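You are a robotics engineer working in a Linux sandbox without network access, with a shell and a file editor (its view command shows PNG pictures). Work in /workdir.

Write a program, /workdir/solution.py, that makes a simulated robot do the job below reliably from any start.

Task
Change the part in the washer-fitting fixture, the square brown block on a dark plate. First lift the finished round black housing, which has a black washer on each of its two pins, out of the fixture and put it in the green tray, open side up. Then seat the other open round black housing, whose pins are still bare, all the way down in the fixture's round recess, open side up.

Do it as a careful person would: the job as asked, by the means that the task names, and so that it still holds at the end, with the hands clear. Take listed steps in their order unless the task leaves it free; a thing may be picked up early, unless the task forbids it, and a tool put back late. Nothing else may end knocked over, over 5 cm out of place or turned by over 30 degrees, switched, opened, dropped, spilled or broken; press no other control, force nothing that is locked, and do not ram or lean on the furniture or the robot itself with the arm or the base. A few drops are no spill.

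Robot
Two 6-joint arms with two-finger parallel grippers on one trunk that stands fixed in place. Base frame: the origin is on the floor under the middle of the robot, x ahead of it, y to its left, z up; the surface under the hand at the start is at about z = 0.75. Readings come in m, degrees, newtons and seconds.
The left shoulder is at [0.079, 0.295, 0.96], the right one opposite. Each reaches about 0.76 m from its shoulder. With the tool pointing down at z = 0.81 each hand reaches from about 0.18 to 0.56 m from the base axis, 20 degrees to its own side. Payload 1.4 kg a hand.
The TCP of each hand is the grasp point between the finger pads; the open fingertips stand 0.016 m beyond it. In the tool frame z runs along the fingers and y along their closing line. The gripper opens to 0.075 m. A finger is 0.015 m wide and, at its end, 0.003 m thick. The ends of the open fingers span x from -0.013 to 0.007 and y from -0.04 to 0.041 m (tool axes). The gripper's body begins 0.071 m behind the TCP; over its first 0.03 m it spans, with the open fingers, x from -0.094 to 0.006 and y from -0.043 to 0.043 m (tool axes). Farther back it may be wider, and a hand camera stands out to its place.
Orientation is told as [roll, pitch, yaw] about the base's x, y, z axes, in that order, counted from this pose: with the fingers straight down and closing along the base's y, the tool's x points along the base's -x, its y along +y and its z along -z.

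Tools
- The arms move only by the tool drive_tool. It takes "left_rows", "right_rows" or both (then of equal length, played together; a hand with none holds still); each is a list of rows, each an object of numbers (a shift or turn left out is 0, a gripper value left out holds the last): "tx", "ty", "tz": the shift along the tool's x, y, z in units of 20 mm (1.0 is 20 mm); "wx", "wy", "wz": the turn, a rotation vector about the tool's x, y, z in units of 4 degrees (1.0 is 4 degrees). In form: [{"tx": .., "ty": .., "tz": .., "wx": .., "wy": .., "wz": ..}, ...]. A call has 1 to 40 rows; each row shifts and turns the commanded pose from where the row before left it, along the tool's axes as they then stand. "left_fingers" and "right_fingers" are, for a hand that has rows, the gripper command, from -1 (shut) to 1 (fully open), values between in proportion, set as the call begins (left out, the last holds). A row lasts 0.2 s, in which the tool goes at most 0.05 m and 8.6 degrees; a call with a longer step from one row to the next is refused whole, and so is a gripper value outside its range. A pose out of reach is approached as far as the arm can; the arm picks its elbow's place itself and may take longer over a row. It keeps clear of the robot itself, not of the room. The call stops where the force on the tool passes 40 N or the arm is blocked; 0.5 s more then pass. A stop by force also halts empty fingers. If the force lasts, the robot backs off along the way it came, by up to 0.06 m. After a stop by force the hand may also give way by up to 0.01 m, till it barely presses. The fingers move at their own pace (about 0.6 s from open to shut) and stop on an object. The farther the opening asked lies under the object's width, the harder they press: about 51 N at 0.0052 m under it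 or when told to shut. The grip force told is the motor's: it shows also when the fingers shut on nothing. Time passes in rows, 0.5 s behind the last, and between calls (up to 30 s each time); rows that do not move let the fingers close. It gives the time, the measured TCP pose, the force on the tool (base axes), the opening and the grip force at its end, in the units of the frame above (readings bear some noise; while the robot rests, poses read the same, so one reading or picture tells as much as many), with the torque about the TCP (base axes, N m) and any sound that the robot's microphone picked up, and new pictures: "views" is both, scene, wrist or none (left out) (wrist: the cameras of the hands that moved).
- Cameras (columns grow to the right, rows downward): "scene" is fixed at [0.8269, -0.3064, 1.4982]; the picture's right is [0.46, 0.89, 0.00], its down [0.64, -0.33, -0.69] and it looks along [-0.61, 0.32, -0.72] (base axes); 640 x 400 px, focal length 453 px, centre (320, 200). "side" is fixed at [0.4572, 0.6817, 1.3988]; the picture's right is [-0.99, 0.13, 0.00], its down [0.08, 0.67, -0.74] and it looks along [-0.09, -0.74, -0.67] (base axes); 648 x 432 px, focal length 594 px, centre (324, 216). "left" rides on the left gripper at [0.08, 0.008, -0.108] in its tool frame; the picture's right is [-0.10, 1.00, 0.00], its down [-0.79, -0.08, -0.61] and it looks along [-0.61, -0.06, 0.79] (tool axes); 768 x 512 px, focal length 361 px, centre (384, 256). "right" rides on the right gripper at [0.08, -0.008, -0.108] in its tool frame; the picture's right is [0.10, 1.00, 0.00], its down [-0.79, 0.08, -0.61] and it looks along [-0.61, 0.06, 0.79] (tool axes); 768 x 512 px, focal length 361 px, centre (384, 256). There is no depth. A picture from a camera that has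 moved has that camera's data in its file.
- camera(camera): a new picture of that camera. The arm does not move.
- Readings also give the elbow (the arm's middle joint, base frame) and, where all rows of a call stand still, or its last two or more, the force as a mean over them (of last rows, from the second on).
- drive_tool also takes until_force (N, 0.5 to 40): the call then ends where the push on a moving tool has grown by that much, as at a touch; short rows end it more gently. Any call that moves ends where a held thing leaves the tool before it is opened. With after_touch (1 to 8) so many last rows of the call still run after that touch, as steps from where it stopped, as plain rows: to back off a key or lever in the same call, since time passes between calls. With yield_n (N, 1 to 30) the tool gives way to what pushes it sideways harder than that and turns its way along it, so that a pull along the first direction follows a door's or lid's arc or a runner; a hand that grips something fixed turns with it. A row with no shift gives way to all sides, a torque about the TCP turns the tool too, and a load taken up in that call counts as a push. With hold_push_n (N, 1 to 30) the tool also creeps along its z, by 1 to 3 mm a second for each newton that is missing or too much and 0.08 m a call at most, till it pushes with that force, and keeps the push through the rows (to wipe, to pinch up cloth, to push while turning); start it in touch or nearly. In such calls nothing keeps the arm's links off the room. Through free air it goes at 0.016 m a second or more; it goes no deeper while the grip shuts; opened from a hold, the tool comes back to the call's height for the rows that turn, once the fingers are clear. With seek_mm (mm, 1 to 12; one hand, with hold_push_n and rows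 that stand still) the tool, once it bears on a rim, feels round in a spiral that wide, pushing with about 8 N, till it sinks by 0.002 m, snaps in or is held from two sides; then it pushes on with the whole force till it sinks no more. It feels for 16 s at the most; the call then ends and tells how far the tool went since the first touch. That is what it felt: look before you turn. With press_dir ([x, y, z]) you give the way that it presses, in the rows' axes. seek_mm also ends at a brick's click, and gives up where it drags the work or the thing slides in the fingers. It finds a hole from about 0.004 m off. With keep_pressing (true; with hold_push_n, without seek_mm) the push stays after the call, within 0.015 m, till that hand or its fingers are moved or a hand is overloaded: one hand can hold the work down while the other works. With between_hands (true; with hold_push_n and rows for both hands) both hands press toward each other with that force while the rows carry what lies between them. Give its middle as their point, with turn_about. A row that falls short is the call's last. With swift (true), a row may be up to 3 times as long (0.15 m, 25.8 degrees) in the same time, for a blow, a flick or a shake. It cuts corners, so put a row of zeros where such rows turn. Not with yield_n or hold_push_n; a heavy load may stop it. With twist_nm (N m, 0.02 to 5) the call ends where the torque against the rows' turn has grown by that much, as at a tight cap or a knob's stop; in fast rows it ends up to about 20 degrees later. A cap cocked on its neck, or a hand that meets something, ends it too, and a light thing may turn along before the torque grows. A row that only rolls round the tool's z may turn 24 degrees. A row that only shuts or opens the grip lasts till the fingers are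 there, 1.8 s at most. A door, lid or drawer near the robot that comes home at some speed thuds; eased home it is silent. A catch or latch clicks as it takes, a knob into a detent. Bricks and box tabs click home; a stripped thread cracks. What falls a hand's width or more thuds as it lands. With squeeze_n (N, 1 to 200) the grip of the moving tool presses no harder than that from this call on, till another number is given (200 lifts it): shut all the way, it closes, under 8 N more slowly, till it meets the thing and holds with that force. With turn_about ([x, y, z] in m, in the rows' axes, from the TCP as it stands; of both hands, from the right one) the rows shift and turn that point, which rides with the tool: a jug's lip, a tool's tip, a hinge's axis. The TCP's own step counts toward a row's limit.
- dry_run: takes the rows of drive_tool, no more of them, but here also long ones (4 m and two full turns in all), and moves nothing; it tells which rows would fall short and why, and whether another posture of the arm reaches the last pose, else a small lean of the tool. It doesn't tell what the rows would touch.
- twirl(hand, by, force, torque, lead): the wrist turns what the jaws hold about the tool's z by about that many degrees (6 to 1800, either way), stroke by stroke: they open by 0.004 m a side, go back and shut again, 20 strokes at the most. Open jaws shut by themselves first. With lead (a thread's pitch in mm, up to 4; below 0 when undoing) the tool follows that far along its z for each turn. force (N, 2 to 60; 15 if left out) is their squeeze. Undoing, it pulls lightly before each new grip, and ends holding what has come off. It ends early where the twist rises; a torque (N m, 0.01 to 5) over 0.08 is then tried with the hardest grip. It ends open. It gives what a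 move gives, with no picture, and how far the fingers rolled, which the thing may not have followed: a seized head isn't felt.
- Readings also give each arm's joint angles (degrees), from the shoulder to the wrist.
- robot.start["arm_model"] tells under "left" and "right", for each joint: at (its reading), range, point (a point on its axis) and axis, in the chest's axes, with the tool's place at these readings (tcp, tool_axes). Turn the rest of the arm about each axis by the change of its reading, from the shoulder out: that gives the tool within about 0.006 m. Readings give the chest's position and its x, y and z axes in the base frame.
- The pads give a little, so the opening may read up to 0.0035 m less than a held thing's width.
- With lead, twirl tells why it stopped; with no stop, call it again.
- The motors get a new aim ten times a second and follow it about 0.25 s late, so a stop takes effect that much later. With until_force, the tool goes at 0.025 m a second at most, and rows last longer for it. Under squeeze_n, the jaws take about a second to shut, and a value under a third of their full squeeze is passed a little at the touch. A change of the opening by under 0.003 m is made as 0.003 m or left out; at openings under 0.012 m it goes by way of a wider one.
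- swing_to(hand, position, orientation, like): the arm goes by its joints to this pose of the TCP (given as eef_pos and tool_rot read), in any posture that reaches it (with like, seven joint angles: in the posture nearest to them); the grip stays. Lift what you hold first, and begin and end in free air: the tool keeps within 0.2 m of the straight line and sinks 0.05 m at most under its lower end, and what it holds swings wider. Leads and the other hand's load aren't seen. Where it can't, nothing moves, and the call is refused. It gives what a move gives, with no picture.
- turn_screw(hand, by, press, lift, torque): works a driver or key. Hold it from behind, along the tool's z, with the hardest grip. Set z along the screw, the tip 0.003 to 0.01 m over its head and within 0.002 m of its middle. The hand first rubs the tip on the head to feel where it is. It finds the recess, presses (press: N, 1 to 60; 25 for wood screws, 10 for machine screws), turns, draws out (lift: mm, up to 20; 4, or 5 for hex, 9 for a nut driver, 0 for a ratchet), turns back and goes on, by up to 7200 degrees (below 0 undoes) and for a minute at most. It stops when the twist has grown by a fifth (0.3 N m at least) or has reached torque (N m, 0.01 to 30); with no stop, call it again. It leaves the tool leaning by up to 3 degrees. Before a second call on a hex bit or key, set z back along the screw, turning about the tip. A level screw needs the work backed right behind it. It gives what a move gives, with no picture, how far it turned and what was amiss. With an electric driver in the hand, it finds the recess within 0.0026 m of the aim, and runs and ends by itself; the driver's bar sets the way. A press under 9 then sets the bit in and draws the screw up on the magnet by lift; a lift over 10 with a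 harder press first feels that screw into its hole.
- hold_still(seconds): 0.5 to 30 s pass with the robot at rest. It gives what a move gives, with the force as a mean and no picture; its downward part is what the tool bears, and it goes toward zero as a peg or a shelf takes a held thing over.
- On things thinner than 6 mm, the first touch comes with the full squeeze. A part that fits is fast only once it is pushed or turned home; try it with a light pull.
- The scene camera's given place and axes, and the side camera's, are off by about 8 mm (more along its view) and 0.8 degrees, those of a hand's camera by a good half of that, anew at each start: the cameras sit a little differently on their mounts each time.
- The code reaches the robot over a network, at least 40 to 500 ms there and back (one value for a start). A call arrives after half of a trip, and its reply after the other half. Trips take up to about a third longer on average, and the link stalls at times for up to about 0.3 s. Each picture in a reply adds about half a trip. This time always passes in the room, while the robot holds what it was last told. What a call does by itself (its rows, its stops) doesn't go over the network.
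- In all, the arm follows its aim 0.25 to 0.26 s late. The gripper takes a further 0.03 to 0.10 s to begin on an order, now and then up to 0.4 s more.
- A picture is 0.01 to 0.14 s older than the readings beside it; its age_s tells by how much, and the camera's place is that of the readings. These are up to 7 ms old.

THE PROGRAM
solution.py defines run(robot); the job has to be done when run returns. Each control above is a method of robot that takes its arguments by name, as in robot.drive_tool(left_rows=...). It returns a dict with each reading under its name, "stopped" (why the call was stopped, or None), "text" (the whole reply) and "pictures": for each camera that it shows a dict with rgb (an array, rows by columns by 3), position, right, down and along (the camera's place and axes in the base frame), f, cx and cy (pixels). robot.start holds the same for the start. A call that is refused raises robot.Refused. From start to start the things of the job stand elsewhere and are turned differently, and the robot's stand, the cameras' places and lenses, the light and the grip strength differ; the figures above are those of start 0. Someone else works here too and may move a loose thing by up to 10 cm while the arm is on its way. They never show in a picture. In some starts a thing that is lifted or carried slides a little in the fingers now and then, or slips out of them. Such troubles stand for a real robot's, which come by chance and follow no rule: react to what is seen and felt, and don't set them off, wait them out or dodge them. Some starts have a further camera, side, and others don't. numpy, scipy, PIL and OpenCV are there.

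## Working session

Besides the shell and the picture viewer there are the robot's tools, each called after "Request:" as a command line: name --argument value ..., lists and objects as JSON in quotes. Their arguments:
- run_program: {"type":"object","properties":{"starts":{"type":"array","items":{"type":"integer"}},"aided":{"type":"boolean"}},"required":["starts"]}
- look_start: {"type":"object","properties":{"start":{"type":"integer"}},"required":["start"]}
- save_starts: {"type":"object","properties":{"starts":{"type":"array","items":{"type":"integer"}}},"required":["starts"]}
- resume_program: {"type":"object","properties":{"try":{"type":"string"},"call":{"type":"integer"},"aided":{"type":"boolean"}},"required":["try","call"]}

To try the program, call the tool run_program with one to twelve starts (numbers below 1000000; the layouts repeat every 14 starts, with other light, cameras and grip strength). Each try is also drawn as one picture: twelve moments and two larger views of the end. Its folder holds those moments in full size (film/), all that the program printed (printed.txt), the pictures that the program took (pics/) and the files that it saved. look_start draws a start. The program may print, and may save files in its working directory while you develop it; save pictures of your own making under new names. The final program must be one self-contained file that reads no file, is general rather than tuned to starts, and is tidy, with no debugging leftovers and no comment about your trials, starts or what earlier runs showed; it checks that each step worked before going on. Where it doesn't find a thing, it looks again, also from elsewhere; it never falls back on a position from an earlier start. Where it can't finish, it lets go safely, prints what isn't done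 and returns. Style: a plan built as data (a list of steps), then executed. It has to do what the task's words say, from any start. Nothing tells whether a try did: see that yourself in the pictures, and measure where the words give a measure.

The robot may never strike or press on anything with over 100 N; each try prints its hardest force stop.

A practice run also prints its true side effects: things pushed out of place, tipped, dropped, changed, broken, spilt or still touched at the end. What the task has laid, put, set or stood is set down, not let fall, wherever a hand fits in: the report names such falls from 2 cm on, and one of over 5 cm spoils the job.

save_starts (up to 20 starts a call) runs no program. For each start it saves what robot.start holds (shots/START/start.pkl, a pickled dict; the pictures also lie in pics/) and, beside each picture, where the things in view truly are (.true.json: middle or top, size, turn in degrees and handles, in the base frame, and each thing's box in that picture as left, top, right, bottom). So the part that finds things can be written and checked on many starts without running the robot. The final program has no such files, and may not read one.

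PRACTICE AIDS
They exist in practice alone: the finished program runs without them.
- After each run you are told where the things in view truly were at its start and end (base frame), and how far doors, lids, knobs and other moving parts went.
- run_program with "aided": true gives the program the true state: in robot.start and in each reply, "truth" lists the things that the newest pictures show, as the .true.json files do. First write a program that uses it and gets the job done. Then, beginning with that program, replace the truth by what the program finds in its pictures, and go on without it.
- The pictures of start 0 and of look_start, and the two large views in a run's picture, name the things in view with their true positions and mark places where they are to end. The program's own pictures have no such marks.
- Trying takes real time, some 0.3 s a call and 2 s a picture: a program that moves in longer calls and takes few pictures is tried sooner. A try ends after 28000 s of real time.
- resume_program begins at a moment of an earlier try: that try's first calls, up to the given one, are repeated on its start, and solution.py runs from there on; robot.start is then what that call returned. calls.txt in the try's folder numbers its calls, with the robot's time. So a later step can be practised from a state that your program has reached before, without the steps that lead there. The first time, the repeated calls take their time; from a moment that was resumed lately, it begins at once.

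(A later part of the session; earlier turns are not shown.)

View /workdir/v/a.png

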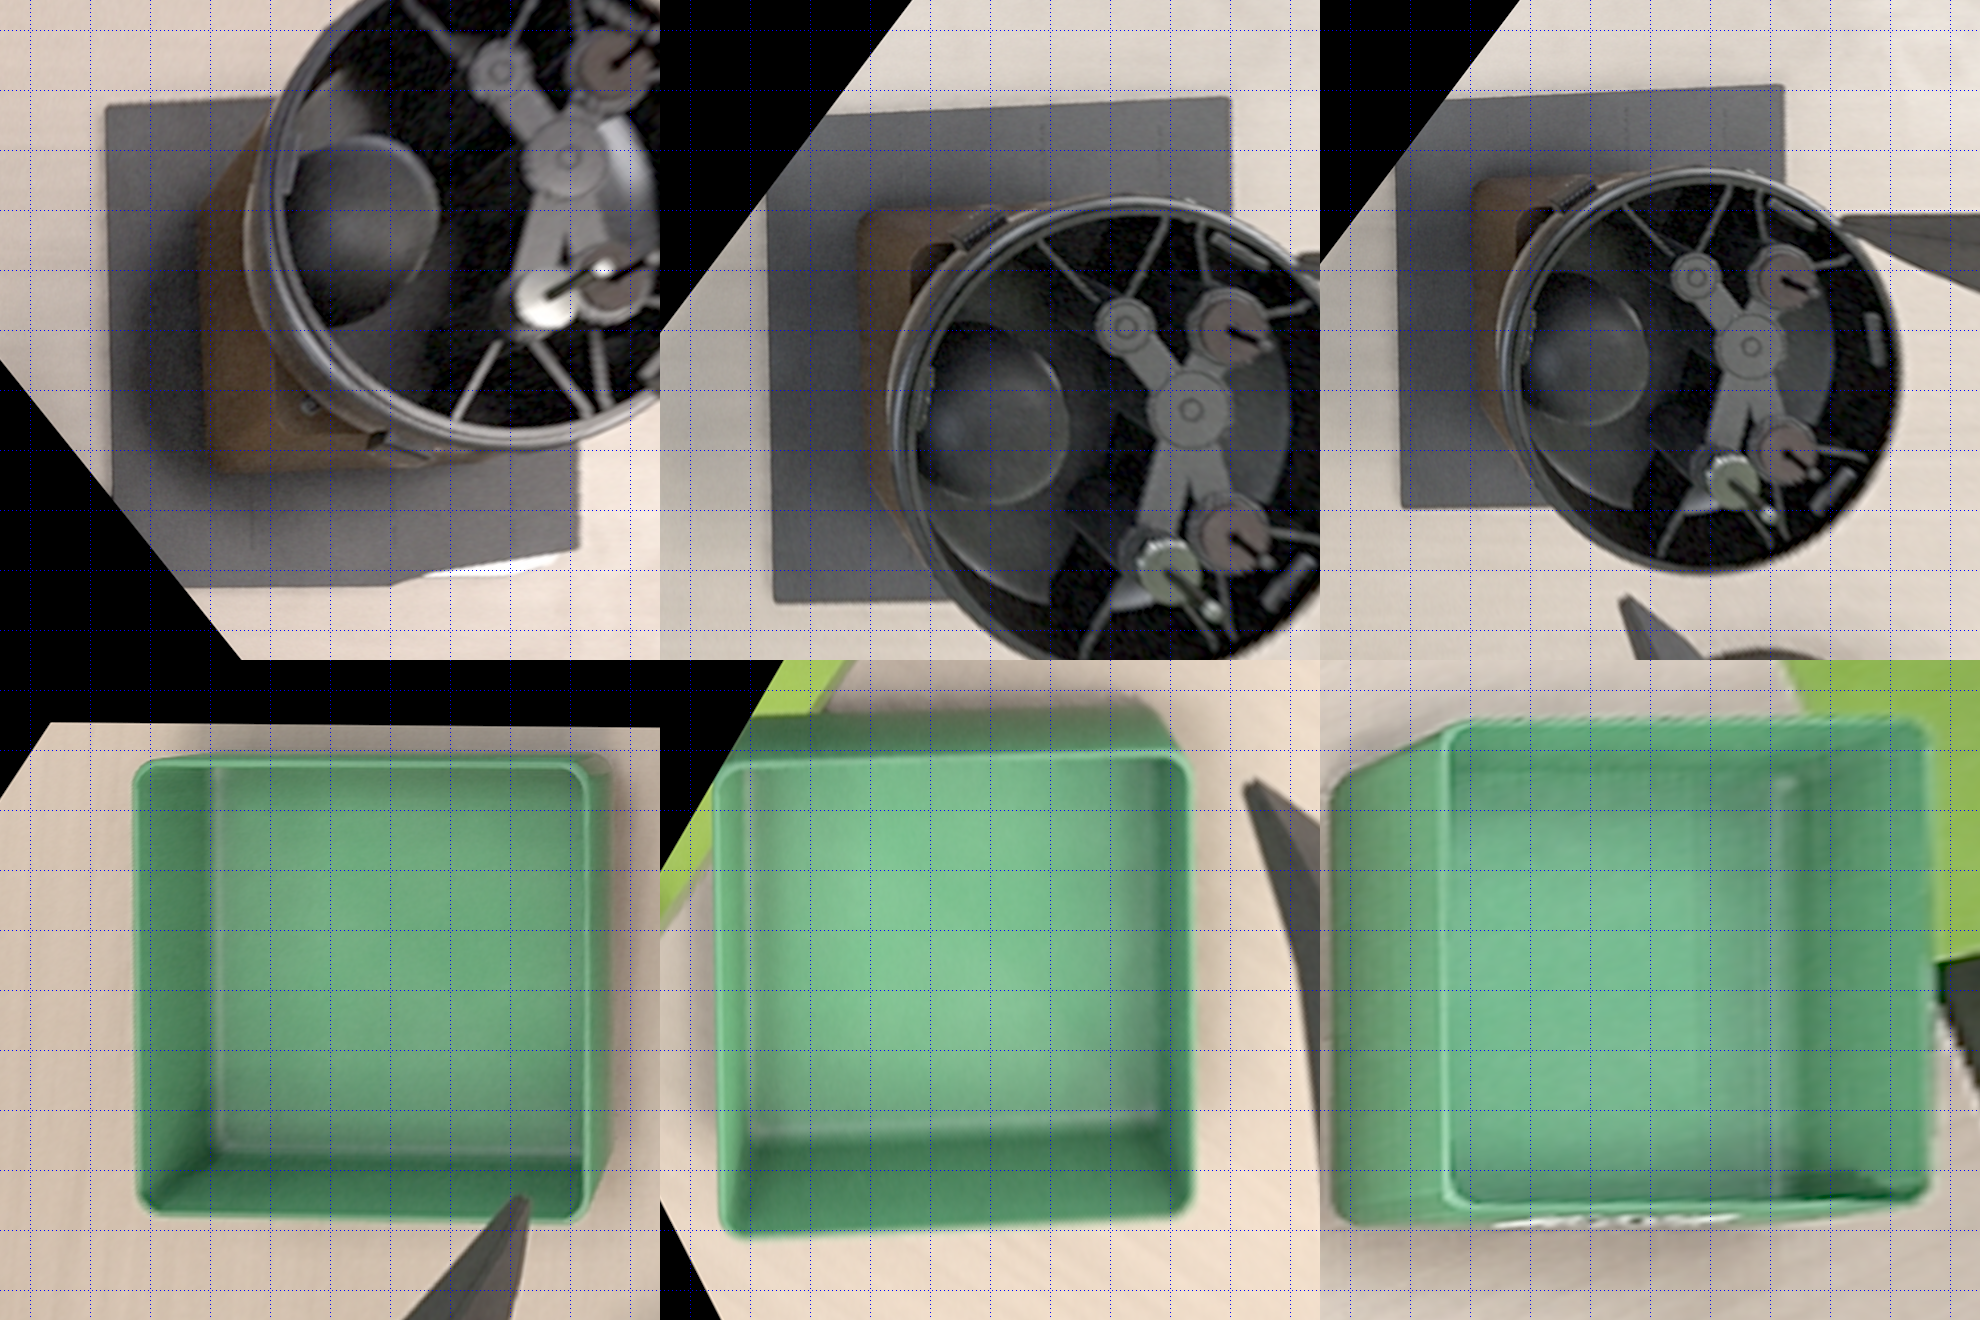

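```bash
cd /workdir && ls && cat src/kin.py && cat src/vis.py
```

```text
ba.py
ba2.py
ba3.py
crop.py
dv.py
mont.py
pics
runs
shots
show.py
solution.py
src
start0
t1.py
t2.py
t3.py
t4.py
t5.py
tr.py
v
import copy
from collections import namedtuple

import cv2
import numpy as np
from scipy import ndimage
from scipy.spatial.transform import Rotation

UP = np.array([0.0, 0.0, 1.0])
FINGERS_DOWN = np.diag([-1.0, 1.0, -1.0])
MM = 0.001
DEG = np.pi / 180


# ---------------------------------------------------------------- geometry

def rot(vector):
    return Rotation.from_rotvec(vector).as_matrix()


def rotvec(matrix):
    return Rotation.from_matrix(matrix).as_rotvec()


def unit(vectors):
    return vectors / np.maximum(np.linalg.norm(vectors, axis=-1, keepdims=True), 1e-12)


def dot(a, b):
    return np.sum(a * b, axis=-1)


def heading(angle):
    angle = np.asarray(angle, float)
    return np.stack([np.cos(angle), np.sin(angle), np.zeros_like(angle)], axis=-1)


def angle_about(axis, a, b):
    return np.arctan2(dot(axis, np.cross(a, b)), dot(a, b) - dot(a, axis) * dot(b, axis))


def angle_between(a, b):
    return np.arctan2(np.linalg.norm(np.cross(a, b), axis=-1), dot(a, b))


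def turn_onto(a, b):
    """The shortest rotation that takes direction a to direction b."""
    return rot(unit(np.cross(a, b)) * angle_between(a, b))


def tool_axes(yaw, pitch):
    return rot(np.multiply.outer(yaw, UP)) @ rot(np.multiply.outer(pitch, [0, 1, 0])) @ FINGERS_DOWN


class Pose:
    """A place p with axes R; pose @ pose chains them, pose(points) maps points out of it."""

    def __init__(self, p=(0, 0, 0), R=np.eye(3)):
        self.p, self.R = np.array(p, float), np.array(R, float)

    def __call__(self, points):
        return np.asarray(points) @ self.R.T + self.p

    def __matmul__(self, other):
        return Pose(self(other.p), self.R @ other.R)

    def inverse(self):
        return Pose(-self.p @ self.R, self.R.T)

    def shifted(self, by):
        return Pose(self.p + by, self.R)

    def tilt(self):
        return angle_between(self.R[:, 2], UP)

    def yaw(self):
        return np.arctan2(self.R[1, 0] - self.R[0, 1], self.R[0, 0] + self.R[1, 1])


class Chain:
    """Closed-form kinematics of an arm: a swivel, three parallel hinges and a two-joint wrist."""

    def __init__(self, start, side):
        model = start["arm_model"][side]
        chest = Pose(start["chest position"], np.transpose(start["chest axes"]))
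        used = [i for i, axis in enumerate(model["axis"]) if np.linalg.norm(axis) > 0.5]
        self.at = np.radians(model["at"])[used]
        self.low, self.high = np.radians(model["range"])[used].T
        self.low[2], self.high[2] = 24 * DEG, 138 * DEG  # neither stretched out nor folded on itself
        self.point = chest(np.array(model["point"])[used])
        self.axis = unit(np.array(model["axis"])[used] @ chest.R.T)
        self.tool = chest @ Pose(model["tcp"], np.transpose(model["tool_axes"]))
        self.wrist = self.point[5] + self.axis[5] * dot(self.point[4] - self.point[5], self.axis[5])

    def joints(self, places, axes):
        """Joint angles for tool poses (n x 3, n x 3 x 3)."""
        point, axis, hinge = self.point, self.axis, self.axis[1]
        turn = axes @ self.tool.R.T
        wrist = places + turn @ (self.wrist - self.tool.p) - point[0]
        swivel = angle_about(axis[0], self.wrist - point[0], wrist)
        back = rot(-swivel[:, None] * axis[0])
        turn, wrist = back @ turn, point[0] + dot(back, wrist[:, None])
        sixth = turn @ axis[5]
        fifth = unit(np.cross(hinge, sixth)) * np.sign(dot(np.cross(hinge, axis[5]), axis[4]))
        hinges = angle_about(hinge, axis[4], fifth)
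        bent = rot(hinges[:, None] * hinge)
        span = wrist + bent @ (point[3] - self.wrist) - point[1]
        upper, fore = point[2] - point[1], point[3] - point[2]
        cosine = (dot(span, span) - upper @ upper - fore @ fore) / 2 / np.sqrt(upper @ upper * (fore @ fore))
        rest = angle_about(hinge, upper, fore)
        elbow = np.sign(rest) * np.arccos(np.clip(cosine, -1, 1)) - rest
        shoulder = angle_about(hinge, upper + rot(elbow[:, None] * hinge) @ fore, span)
        return self.at + np.stack([swivel, shoulder, np.where(cosine > 1, -np.pi, elbow),
                                   hinges - shoulder - elbow, angle_about(fifth, bent @ axis[5], sixth),
                                   angle_about(sixth, fifth, turn @ axis[4])], axis=1)

    def room(self, places, axes):
        """How far the nearest joint is from its end at each pose; below 0 it is out of reach."""
        q = self.joints(np.reshape(places, (-1, 3)), np.reshape(axes, (-1, 3, 3)))
        return np.minimum(q - self.low, self.high - q).min(axis=1)


# ---------------------------------------------------------------- what the things look like
# An edge is a row of point, direction and tone. Seen from above, the tone is lower on its left.

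GREY, WARMTH = 0, 1


def edges_of(points, directions, tone=GREY):
    return np.column_stack([points, directions, np.full(len(points), tone)])


def flipped(edges):
    return edges * [1, 1, 1, -1, -1, -1, 1]


def polyline(corners, step, tone=GREY):
    parts = []
    for a, b in zip(corners, corners[1:]):
        count = max(1, round(np.linalg.norm(b - a) / step))
        points = a + np.outer((np.arange(count) + 0.5) / count, b - a)
        parts.append(edges_of(points, np.tile(unit(b - a), (count, 1)), tone))
    return np.vstack(parts)


def circle(centre, radius, count):
    outward = heading(np.arange(count) * 2 * np.pi / count)
    return edges_of(centre + radius * outward, np.cross(UP, outward))


def bright_bar(a, b, width):
    side = unit(np.cross(UP, b - a)) * width / 2
    return np.vstack([polyline([a + side, b + side], 4 * MM), polyline([b - side, a - side], 4 * MM)])


def rounded_rectangle(length, width, radius):
    inner = np.array([length / 2 - radius, width / 2 - radius, 0])
    corners = [inner * np.sign(heading((quarter + 45) * DEG)) + radius * heading((quarter + angle) * DEG)
               for quarter in (0, 90, 180, 270) for angle in (0, 30, 60, 90)]
    return polyline(corners + corners[:1], 5 * MM, WARMTH)


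def prism_outline(base, height, eye):
    """The silhouette of an upright prism as it appears from eye."""
    facing = dot(np.cross(base[:, 3:6], UP), eye - base[:, :3]) > 0
    parts = [base + np.outer(~facing, [0, 0, height, 0, 0, 0, 0])]
    for i in np.flatnonzero(facing != np.roll(facing, 1)):
        ends = [base[i, :3], base[i, :3] + height * UP]
        parts.append(polyline(ends[::-1] if facing[i] else ends, 7 * MM, base[i, 6]))
    return np.vstack(parts)


class Housing:
    """A shallow bowl on a round foot. Its frame lies in the middle of the foot's underside."""
    RIM = MM * np.array([55.5, 35.0])  # inner edge: radius, height
    BEAD = MM * np.array([58.5, 32.0, 2.0])  # outer bead: radius, height, half thickness
    BOSSES = MM * np.array([[-28.9, 20.7, 35, 9.4], [21.1, 20.7, 35, 8.7], [-28.8, -4.3, 35, 6.5],
                            [27.2, 2.1, 39.7, 6.8], [-8.5, 12.1, 35, 9.6]])  # middle of the top, radius
    RIBS = [(0, 162), (0, 127), (1, 61.4), (1, 27), (2, -154), (2, 171), (3, 21.6), (3, -13)]  # boss, bearing
    CLIPS = [149.3, 99.4, 47.4, -100.2]
    X = MM * np.array([32, 32, 53.4, 32.2])

    def __init__(self):
        parts = [flipped(circle(boss[:3], boss[3], 14)) for boss in self.BOSSES]
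        for index, bearing in self.RIBS:
            boss, end = self.BOSSES[index], 55.4 * MM * heading(bearing * DEG) + self.X[0] * UP
            begin = np.r_[boss[:2], self.X[1]]
            along = unit(end - begin)
            parts.append(bright_bar(begin + (boss[3] + 2 * MM) * along, end - 4 * MM * along, 1.4 * MM))
        for bearing in self.CLIPS:
            middle, along = self.X[2] * heading(bearing * DEG) + self.X[3] * UP, heading((bearing + 90) * DEG)
            parts.append(bright_bar(middle - 6 * MM * along, middle + 6 * MM * along, 2.4 * MM))
        self.inside = np.vstack(parts)
        self.hull = np.vstack([circle(height * MM * UP, radius * MM, 24)[:, :3]
                               for radius, height in ((40, 0), (56, 16), (62, 25), (62, 36), (30, 50))])

    def rim(self, eye, count=60):
        bead = circle(self.BEAD[1] * UP, self.BEAD[0], count)
        outward = unit(np.cross(bead[:, 3:6], eye - bead[:, :3]))
        bead[:, :3] += self.BEAD[2] * outward
        return np.vstack([bead[outward[:, 2] > -0.55], circle(self.RIM[1] * UP, self.RIM[0], count)])

    def edges(self, eye):
        return np.vstack([self.rim(eye, 90), self.inside])


class Fixture:
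    """The brown block on its plate. Its frame lies on the bench under the middle of the recess."""
    PLATE = MM * np.array([[83, -76, 2], [82, 80, 2], [-76, 73, 2], [-73, -88, 2], [20, -88, 2]])
    X = MM * np.array([100, 98, 8, 2, 35, 30, 0, 0, 2])
    SEAT, TOP = 25 * MM, 37 * MM

    def __init__(self):
        self.plate = polyline(np.c_[self.PLATE[:, :2], np.full(5, self.X[8])], 5 * MM)
        self.block = rounded_rectangle(*self.X[:3]); R = rot(UP * self.X[5])
        self.block[:, :3] = self.block[:, :3] @ R.T + [self.X[6], self.X[7], self.X[3]]; self.block[:, 3:6] = self.block[:, 3:6] @ R.T

    def edges(self, eye):
        points = self.plate[:, :3]
        sight = points + np.multiply.outer(np.linspace(0, self.TOP / eye[2], 8), eye - points)
        in_view = np.abs(sight[..., :2]).max(axis=2).min(axis=0) > 52 * MM
        return np.vstack([self.plate[in_view], flipped(prism_outline(self.block, self.X[4], eye))])


class Tray:
    """The green tray. Its frame lies on the bench under its middle."""
    SEAT, TOP, WIDTH = 4 * MM, 40 * MM, 160 * MM
    X = MM * np.array([11, 40])

    def __init__(self):
        self.base = rounded_rectangle(self.WIDTH, self.WIDTH, self.X[0])

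    def edges(self, eye):
        return prism_outline(self.base, self.X[1], eye)


HOUSING, FIXTURE, TRAY = Housing(), Fixture(), Tray()

FINGER = MM * np.array([[-35.6, 0, -27.1], [-27.8, 0, -14.8], [-14.7, 0, 5.3], [-5, 0, 15.3], [0, 0, 16.3],
                        [6.5, 0, 16], [6.5, 2.7, 16], [6.5, 4.6, 5.7], [6.5, 8.1, -11.7],
                        [6.5, 21.5, -43.8], [6.5, 24.4, -55.7]])
PALM = MM * np.array([[7, -75, -53], [7, 75, -53], [7, 75, -110], [7, -75, -110]])


def finger_outlines(opening):
    one = FINGER + [0, opening / 2, 0]
    return one[::-1], one * [1, -1, 1]


# ---------------------------------------------------------------- pictures

def doubt(sideways, height, tilt, yaw):
    """How far off a pose may be, from mm and degrees."""
    return np.array([sideways * MM, sideways * MM, height * MM, tilt * DEG, tilt * DEG, yaw * DEG])


def stated_camera(shot):
    axes = np.transpose([shot["right"], shot["down"], shot["along"]])
    return Pose(shot["position"], Rotation.from_matrix(axes).as_matrix())


class Picture:
    """A picture with its camera's pose, to which edge models are fitted."""
    SECTORS = 12

    def __init__(self, shot, camera=None):
        self.rgb = np.asarray(shot["rgb"], np.float32)
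        self.camera = camera or stated_camera(shot)
        self.focal, self.centre = shot["f"], np.array([shot["cx"], shot["cy"]]) - 0.5
        self.clear = np.zeros(self.rgb.shape[:2], np.uint8)
        self.clear[3:-3, 3:-3] = 1
        red, green, blue = cv2.split(cv2.GaussianBlur(self.rgb, (0, 0), 0.8))
        warmth = np.log((red + 15) / np.sqrt((green + 15) * (blue + 15)))
        tones = 7 * np.sqrt((red + green + blue) / 3 + 8), 30 * cv2.GaussianBlur(warmth, (0, 0), 0.7)
        self.slopes = [np.dstack([cv2.Sobel(tone, -1, 1, 0), cv2.Sobel(tone, -1, 0, 1)]) / 8 for tone in tones]
        self.distances = np.array([self.edge_distances(slope) for slope in self.slopes])

    def edge_distances(self, slope):
        """For each direction of the gradient, how far each pixel is from such an edge."""
        across, down = cv2.split((slope * 100).astype(np.int16))
        rows, columns = np.nonzero(cv2.Canny(across, down, 100, 190, L2gradient=True))
        sector = np.arctan2(down[rows, columns], across[rows, columns]) * self.SECTORS / (2 * np.pi)
        blank = np.ones((self.SECTORS, *across.shape), np.uint8)
        for nearest in (np.floor(sector), np.ceil(sector)):
            blank[nearest.astype(int) % self.SECTORS, rows, columns] = 0
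        return [cv2.distanceTransform(each, cv2.DIST_L2, 3) for each in blank]

    def project(self, points):
        local = (points - self.camera.p) @ self.camera.R
        return self.focal * local[..., :2] / np.maximum(local[..., 2:], 5 * MM) + self.centre

    def without(self, *bodies):
        """The same picture with the convex hulls of these sets of points left out."""
        other = copy.copy(self)
        other.clear = self.clear.copy()
        for points in bodies:
            outline = cv2.convexHull(np.round(self.project(points)).astype(np.int32))
            cv2.fillConvexPoly(other.clear, outline, 0)
            cv2.polylines(other.clear, [outline], True, 0, 7)
        return other

    def eye(self, pose):
        return pose.inverse()(self.camera.p)

    def trace(self, points, directions):
        """Edges as pixels, with their normals and whether they are in plain view."""
        pixels = self.project(points)
        along = unit(self.project(points + MM * directions) - pixels)
        index = np.clip(np.round(pixels), 0, np.array(self.clear.shape[::-1]) - 1).astype(int)
        return pixels, along[..., ::-1] * [-1, 1], index, self.clear[index[..., 1], index[..., 0]] > 0

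    def agreement(self, edges, places, axes, reach, least_seen=0.6):
        """For many poses at once, the share of the edges that the picture shows within reach pixels."""
        turned = np.swapaxes(axes, 1, 2)
        _, normals, index, seen = self.trace(edges[:, :3] @ turned + places[:, None], edges[:, 3:6] @ turned)
        sector = np.round(np.arctan2(normals[..., 1], normals[..., 0]) * self.SECTORS / (2 * np.pi)).astype(int)
        away = self.distances[edges[:, 6].astype(int), sector % self.SECTORS, index[..., 1], index[..., 0]]
        hits = np.maximum(0, 1 - (np.minimum(away, reach) / reach) ** 2) * seen
        return hits.sum(axis=1) / np.maximum(seen.sum(axis=1), least_seen * len(edges))

    def score(self, edges, pose, least_seen=0.6):
        return self.agreement(edges, pose.p[None], pose.R[None], 2.5, least_seen)[0]

    def search(self, model, guess, spread, keep=4):
        """The best few poses round a guess, by ever finer random search."""
        edges = model(self.eye(guess))
        middle = edges[:, :3].mean(axis=0)
        pixel = np.linalg.norm(guess(middle) - self.camera.p) / self.focal
        lever = np.repeat([1, np.linalg.norm(edges[:, :3] - middle, axis=1).mean()], 3)
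        chance = np.random.default_rng(0)
        moves = chance.normal(size=(2500, 6)) * spread
        moves[0] = 0
        for reach in np.geomspace(np.clip(4 * MM / pixel, 4, 12), 2.5, 6):
            axes = rot(moves[:, 3:]) @ guess.R
            places = guess(middle) + moves[:, :3] - axes @ middle
            merit = self.agreement(edges, places, axes, reach) - 0.004 * np.sum((moves / spread) ** 2, axis=1)
            best = []
            while len(best) < 24:
                best.append(np.argmax(merit))
                merit[np.linalg.norm((moves - moves[best[-1]]) * lever, axis=1) < reach * pixel] -= 1
            scatter = chance.normal(size=(40, 24, 6)) * np.minimum(0.6 * spread, 0.7 * reach * pixel / lever)
            scatter[0] = 0
            moves = (moves[best] + scatter).reshape(-1, 6)
        return [Pose(places[i], axes[i]) for i in best[:keep]]

    def refine(self, model, pose, guess, spread):
        """Draws a pose onto the nearest edges, held loosely to the guess."""
        for reach in (5, 4, 3, 2, 2, 2):
            edges = model(self.eye(pose))
            middle = edges[:, :3].mean(axis=0)
            points, pivot = pose(edges[:, :3]), pose(middle)
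            pixels, normals, _, seen = self.trace(points, edges[:, 3:6] @ pose.R.T)
            gaps, trust = self.nearest_edges(pixels, normals, edges[:, 6].astype(int), reach)
            motions = [*np.eye(3), *(np.cross(axis, points - pivot) for axis in np.eye(3))]
            rates = np.stack([dot(self.project(points + 1e-5 * m) - pixels, normals) * 1e5 for m in motions], axis=1)
            pull = np.r_[guess(middle) - pivot, rotvec(guess.R @ pose.R.T)] / spread ** 2
            move = np.zeros(6)
            for _ in range(4):
                weights = seen * trust / (1 + ((gaps - rates @ move) / (0.3 * reach)) ** 2) / (0.5 * reach) ** 2
                move = np.linalg.solve((rates.T * weights) @ rates + np.diag(spread ** -2),
                                       (rates.T * weights) @ gaps + pull)
            axes = rot(move[3:]) @ pose.R
            pose = Pose(pivot + move[:3] - axes @ middle, axes)
        return pose

    def nearest_edges(self, pixels, normals, tones, reach):
        """How far along each normal the best edge lies, and how clear it is."""
        offsets = np.arange(-reach - 0.25, reach + 0.3, 0.25)
        where = (pixels[:, None] + normals[:, None] * offsets[:, None]).astype(np.float32)
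        slopes = np.array([cv2.remap(slope, where, None, cv2.INTER_CUBIC) for slope in self.slopes])
        rise = dot(slopes[tones, np.arange(len(tones))], normals[:, None])
        inner = rise[:, 1:-1]
        peaks = (inner > 1) & (inner >= rise[:, :-2]) & (inner >= rise[:, 2:])
        merit = peaks * np.sqrt(np.abs(inner)) * np.exp(-(offsets[1:-1] / reach) ** 2)
        return offsets[1:-1][merit.argmax(axis=1)], np.minimum(merit.max(axis=1) / 1.5, 1)

    def fit(self, model, guess, spread, least_seen=0.6):
        poses = [self.refine(model, pose, guess, spread) for pose in self.search(model, guess, spread)]
        return best_of(Sighting(self.score(model(self.eye(pose)), pose, least_seen), pose) for pose in poses)

    def fit_housing(self, guess, spread):
        """Fits the rim, finds how the bosses and ribs are turned, then fits all of it."""
        round_spread, full_spread = np.r_[spread[:5], 1e-4], np.r_[spread[:5], 0.2]
        poses = [self.refine(HOUSING.edges, guess, guess, full_spread)]
        for pose in self.search(HOUSING.rim, guess, round_spread, keep=6):
            pose = self.refine(HOUSING.rim, pose, guess, round_spread)
            spins = rot(np.outer(np.arange(0, 360, 1.5) * DEG, UP))
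            merit = self.agreement(HOUSING.inside, np.tile(pose.p, (len(spins), 1)), pose.R @ spins, 3.0)
            spin = Pose(R=spins[np.argmax(merit)])
            poses.append(self.refine(HOUSING.edges, pose @ spin, guess @ spin, full_spread))
        return best_of(Sighting(self.score(HOUSING.edges(self.eye(pose)), pose), pose) for pose in poses)


Sighting = namedtuple("Sighting", "score pose")


def best_of(sightings):
    return max(sightings, key=lambda each: each.score, default=Sighting(0.0, None))
```

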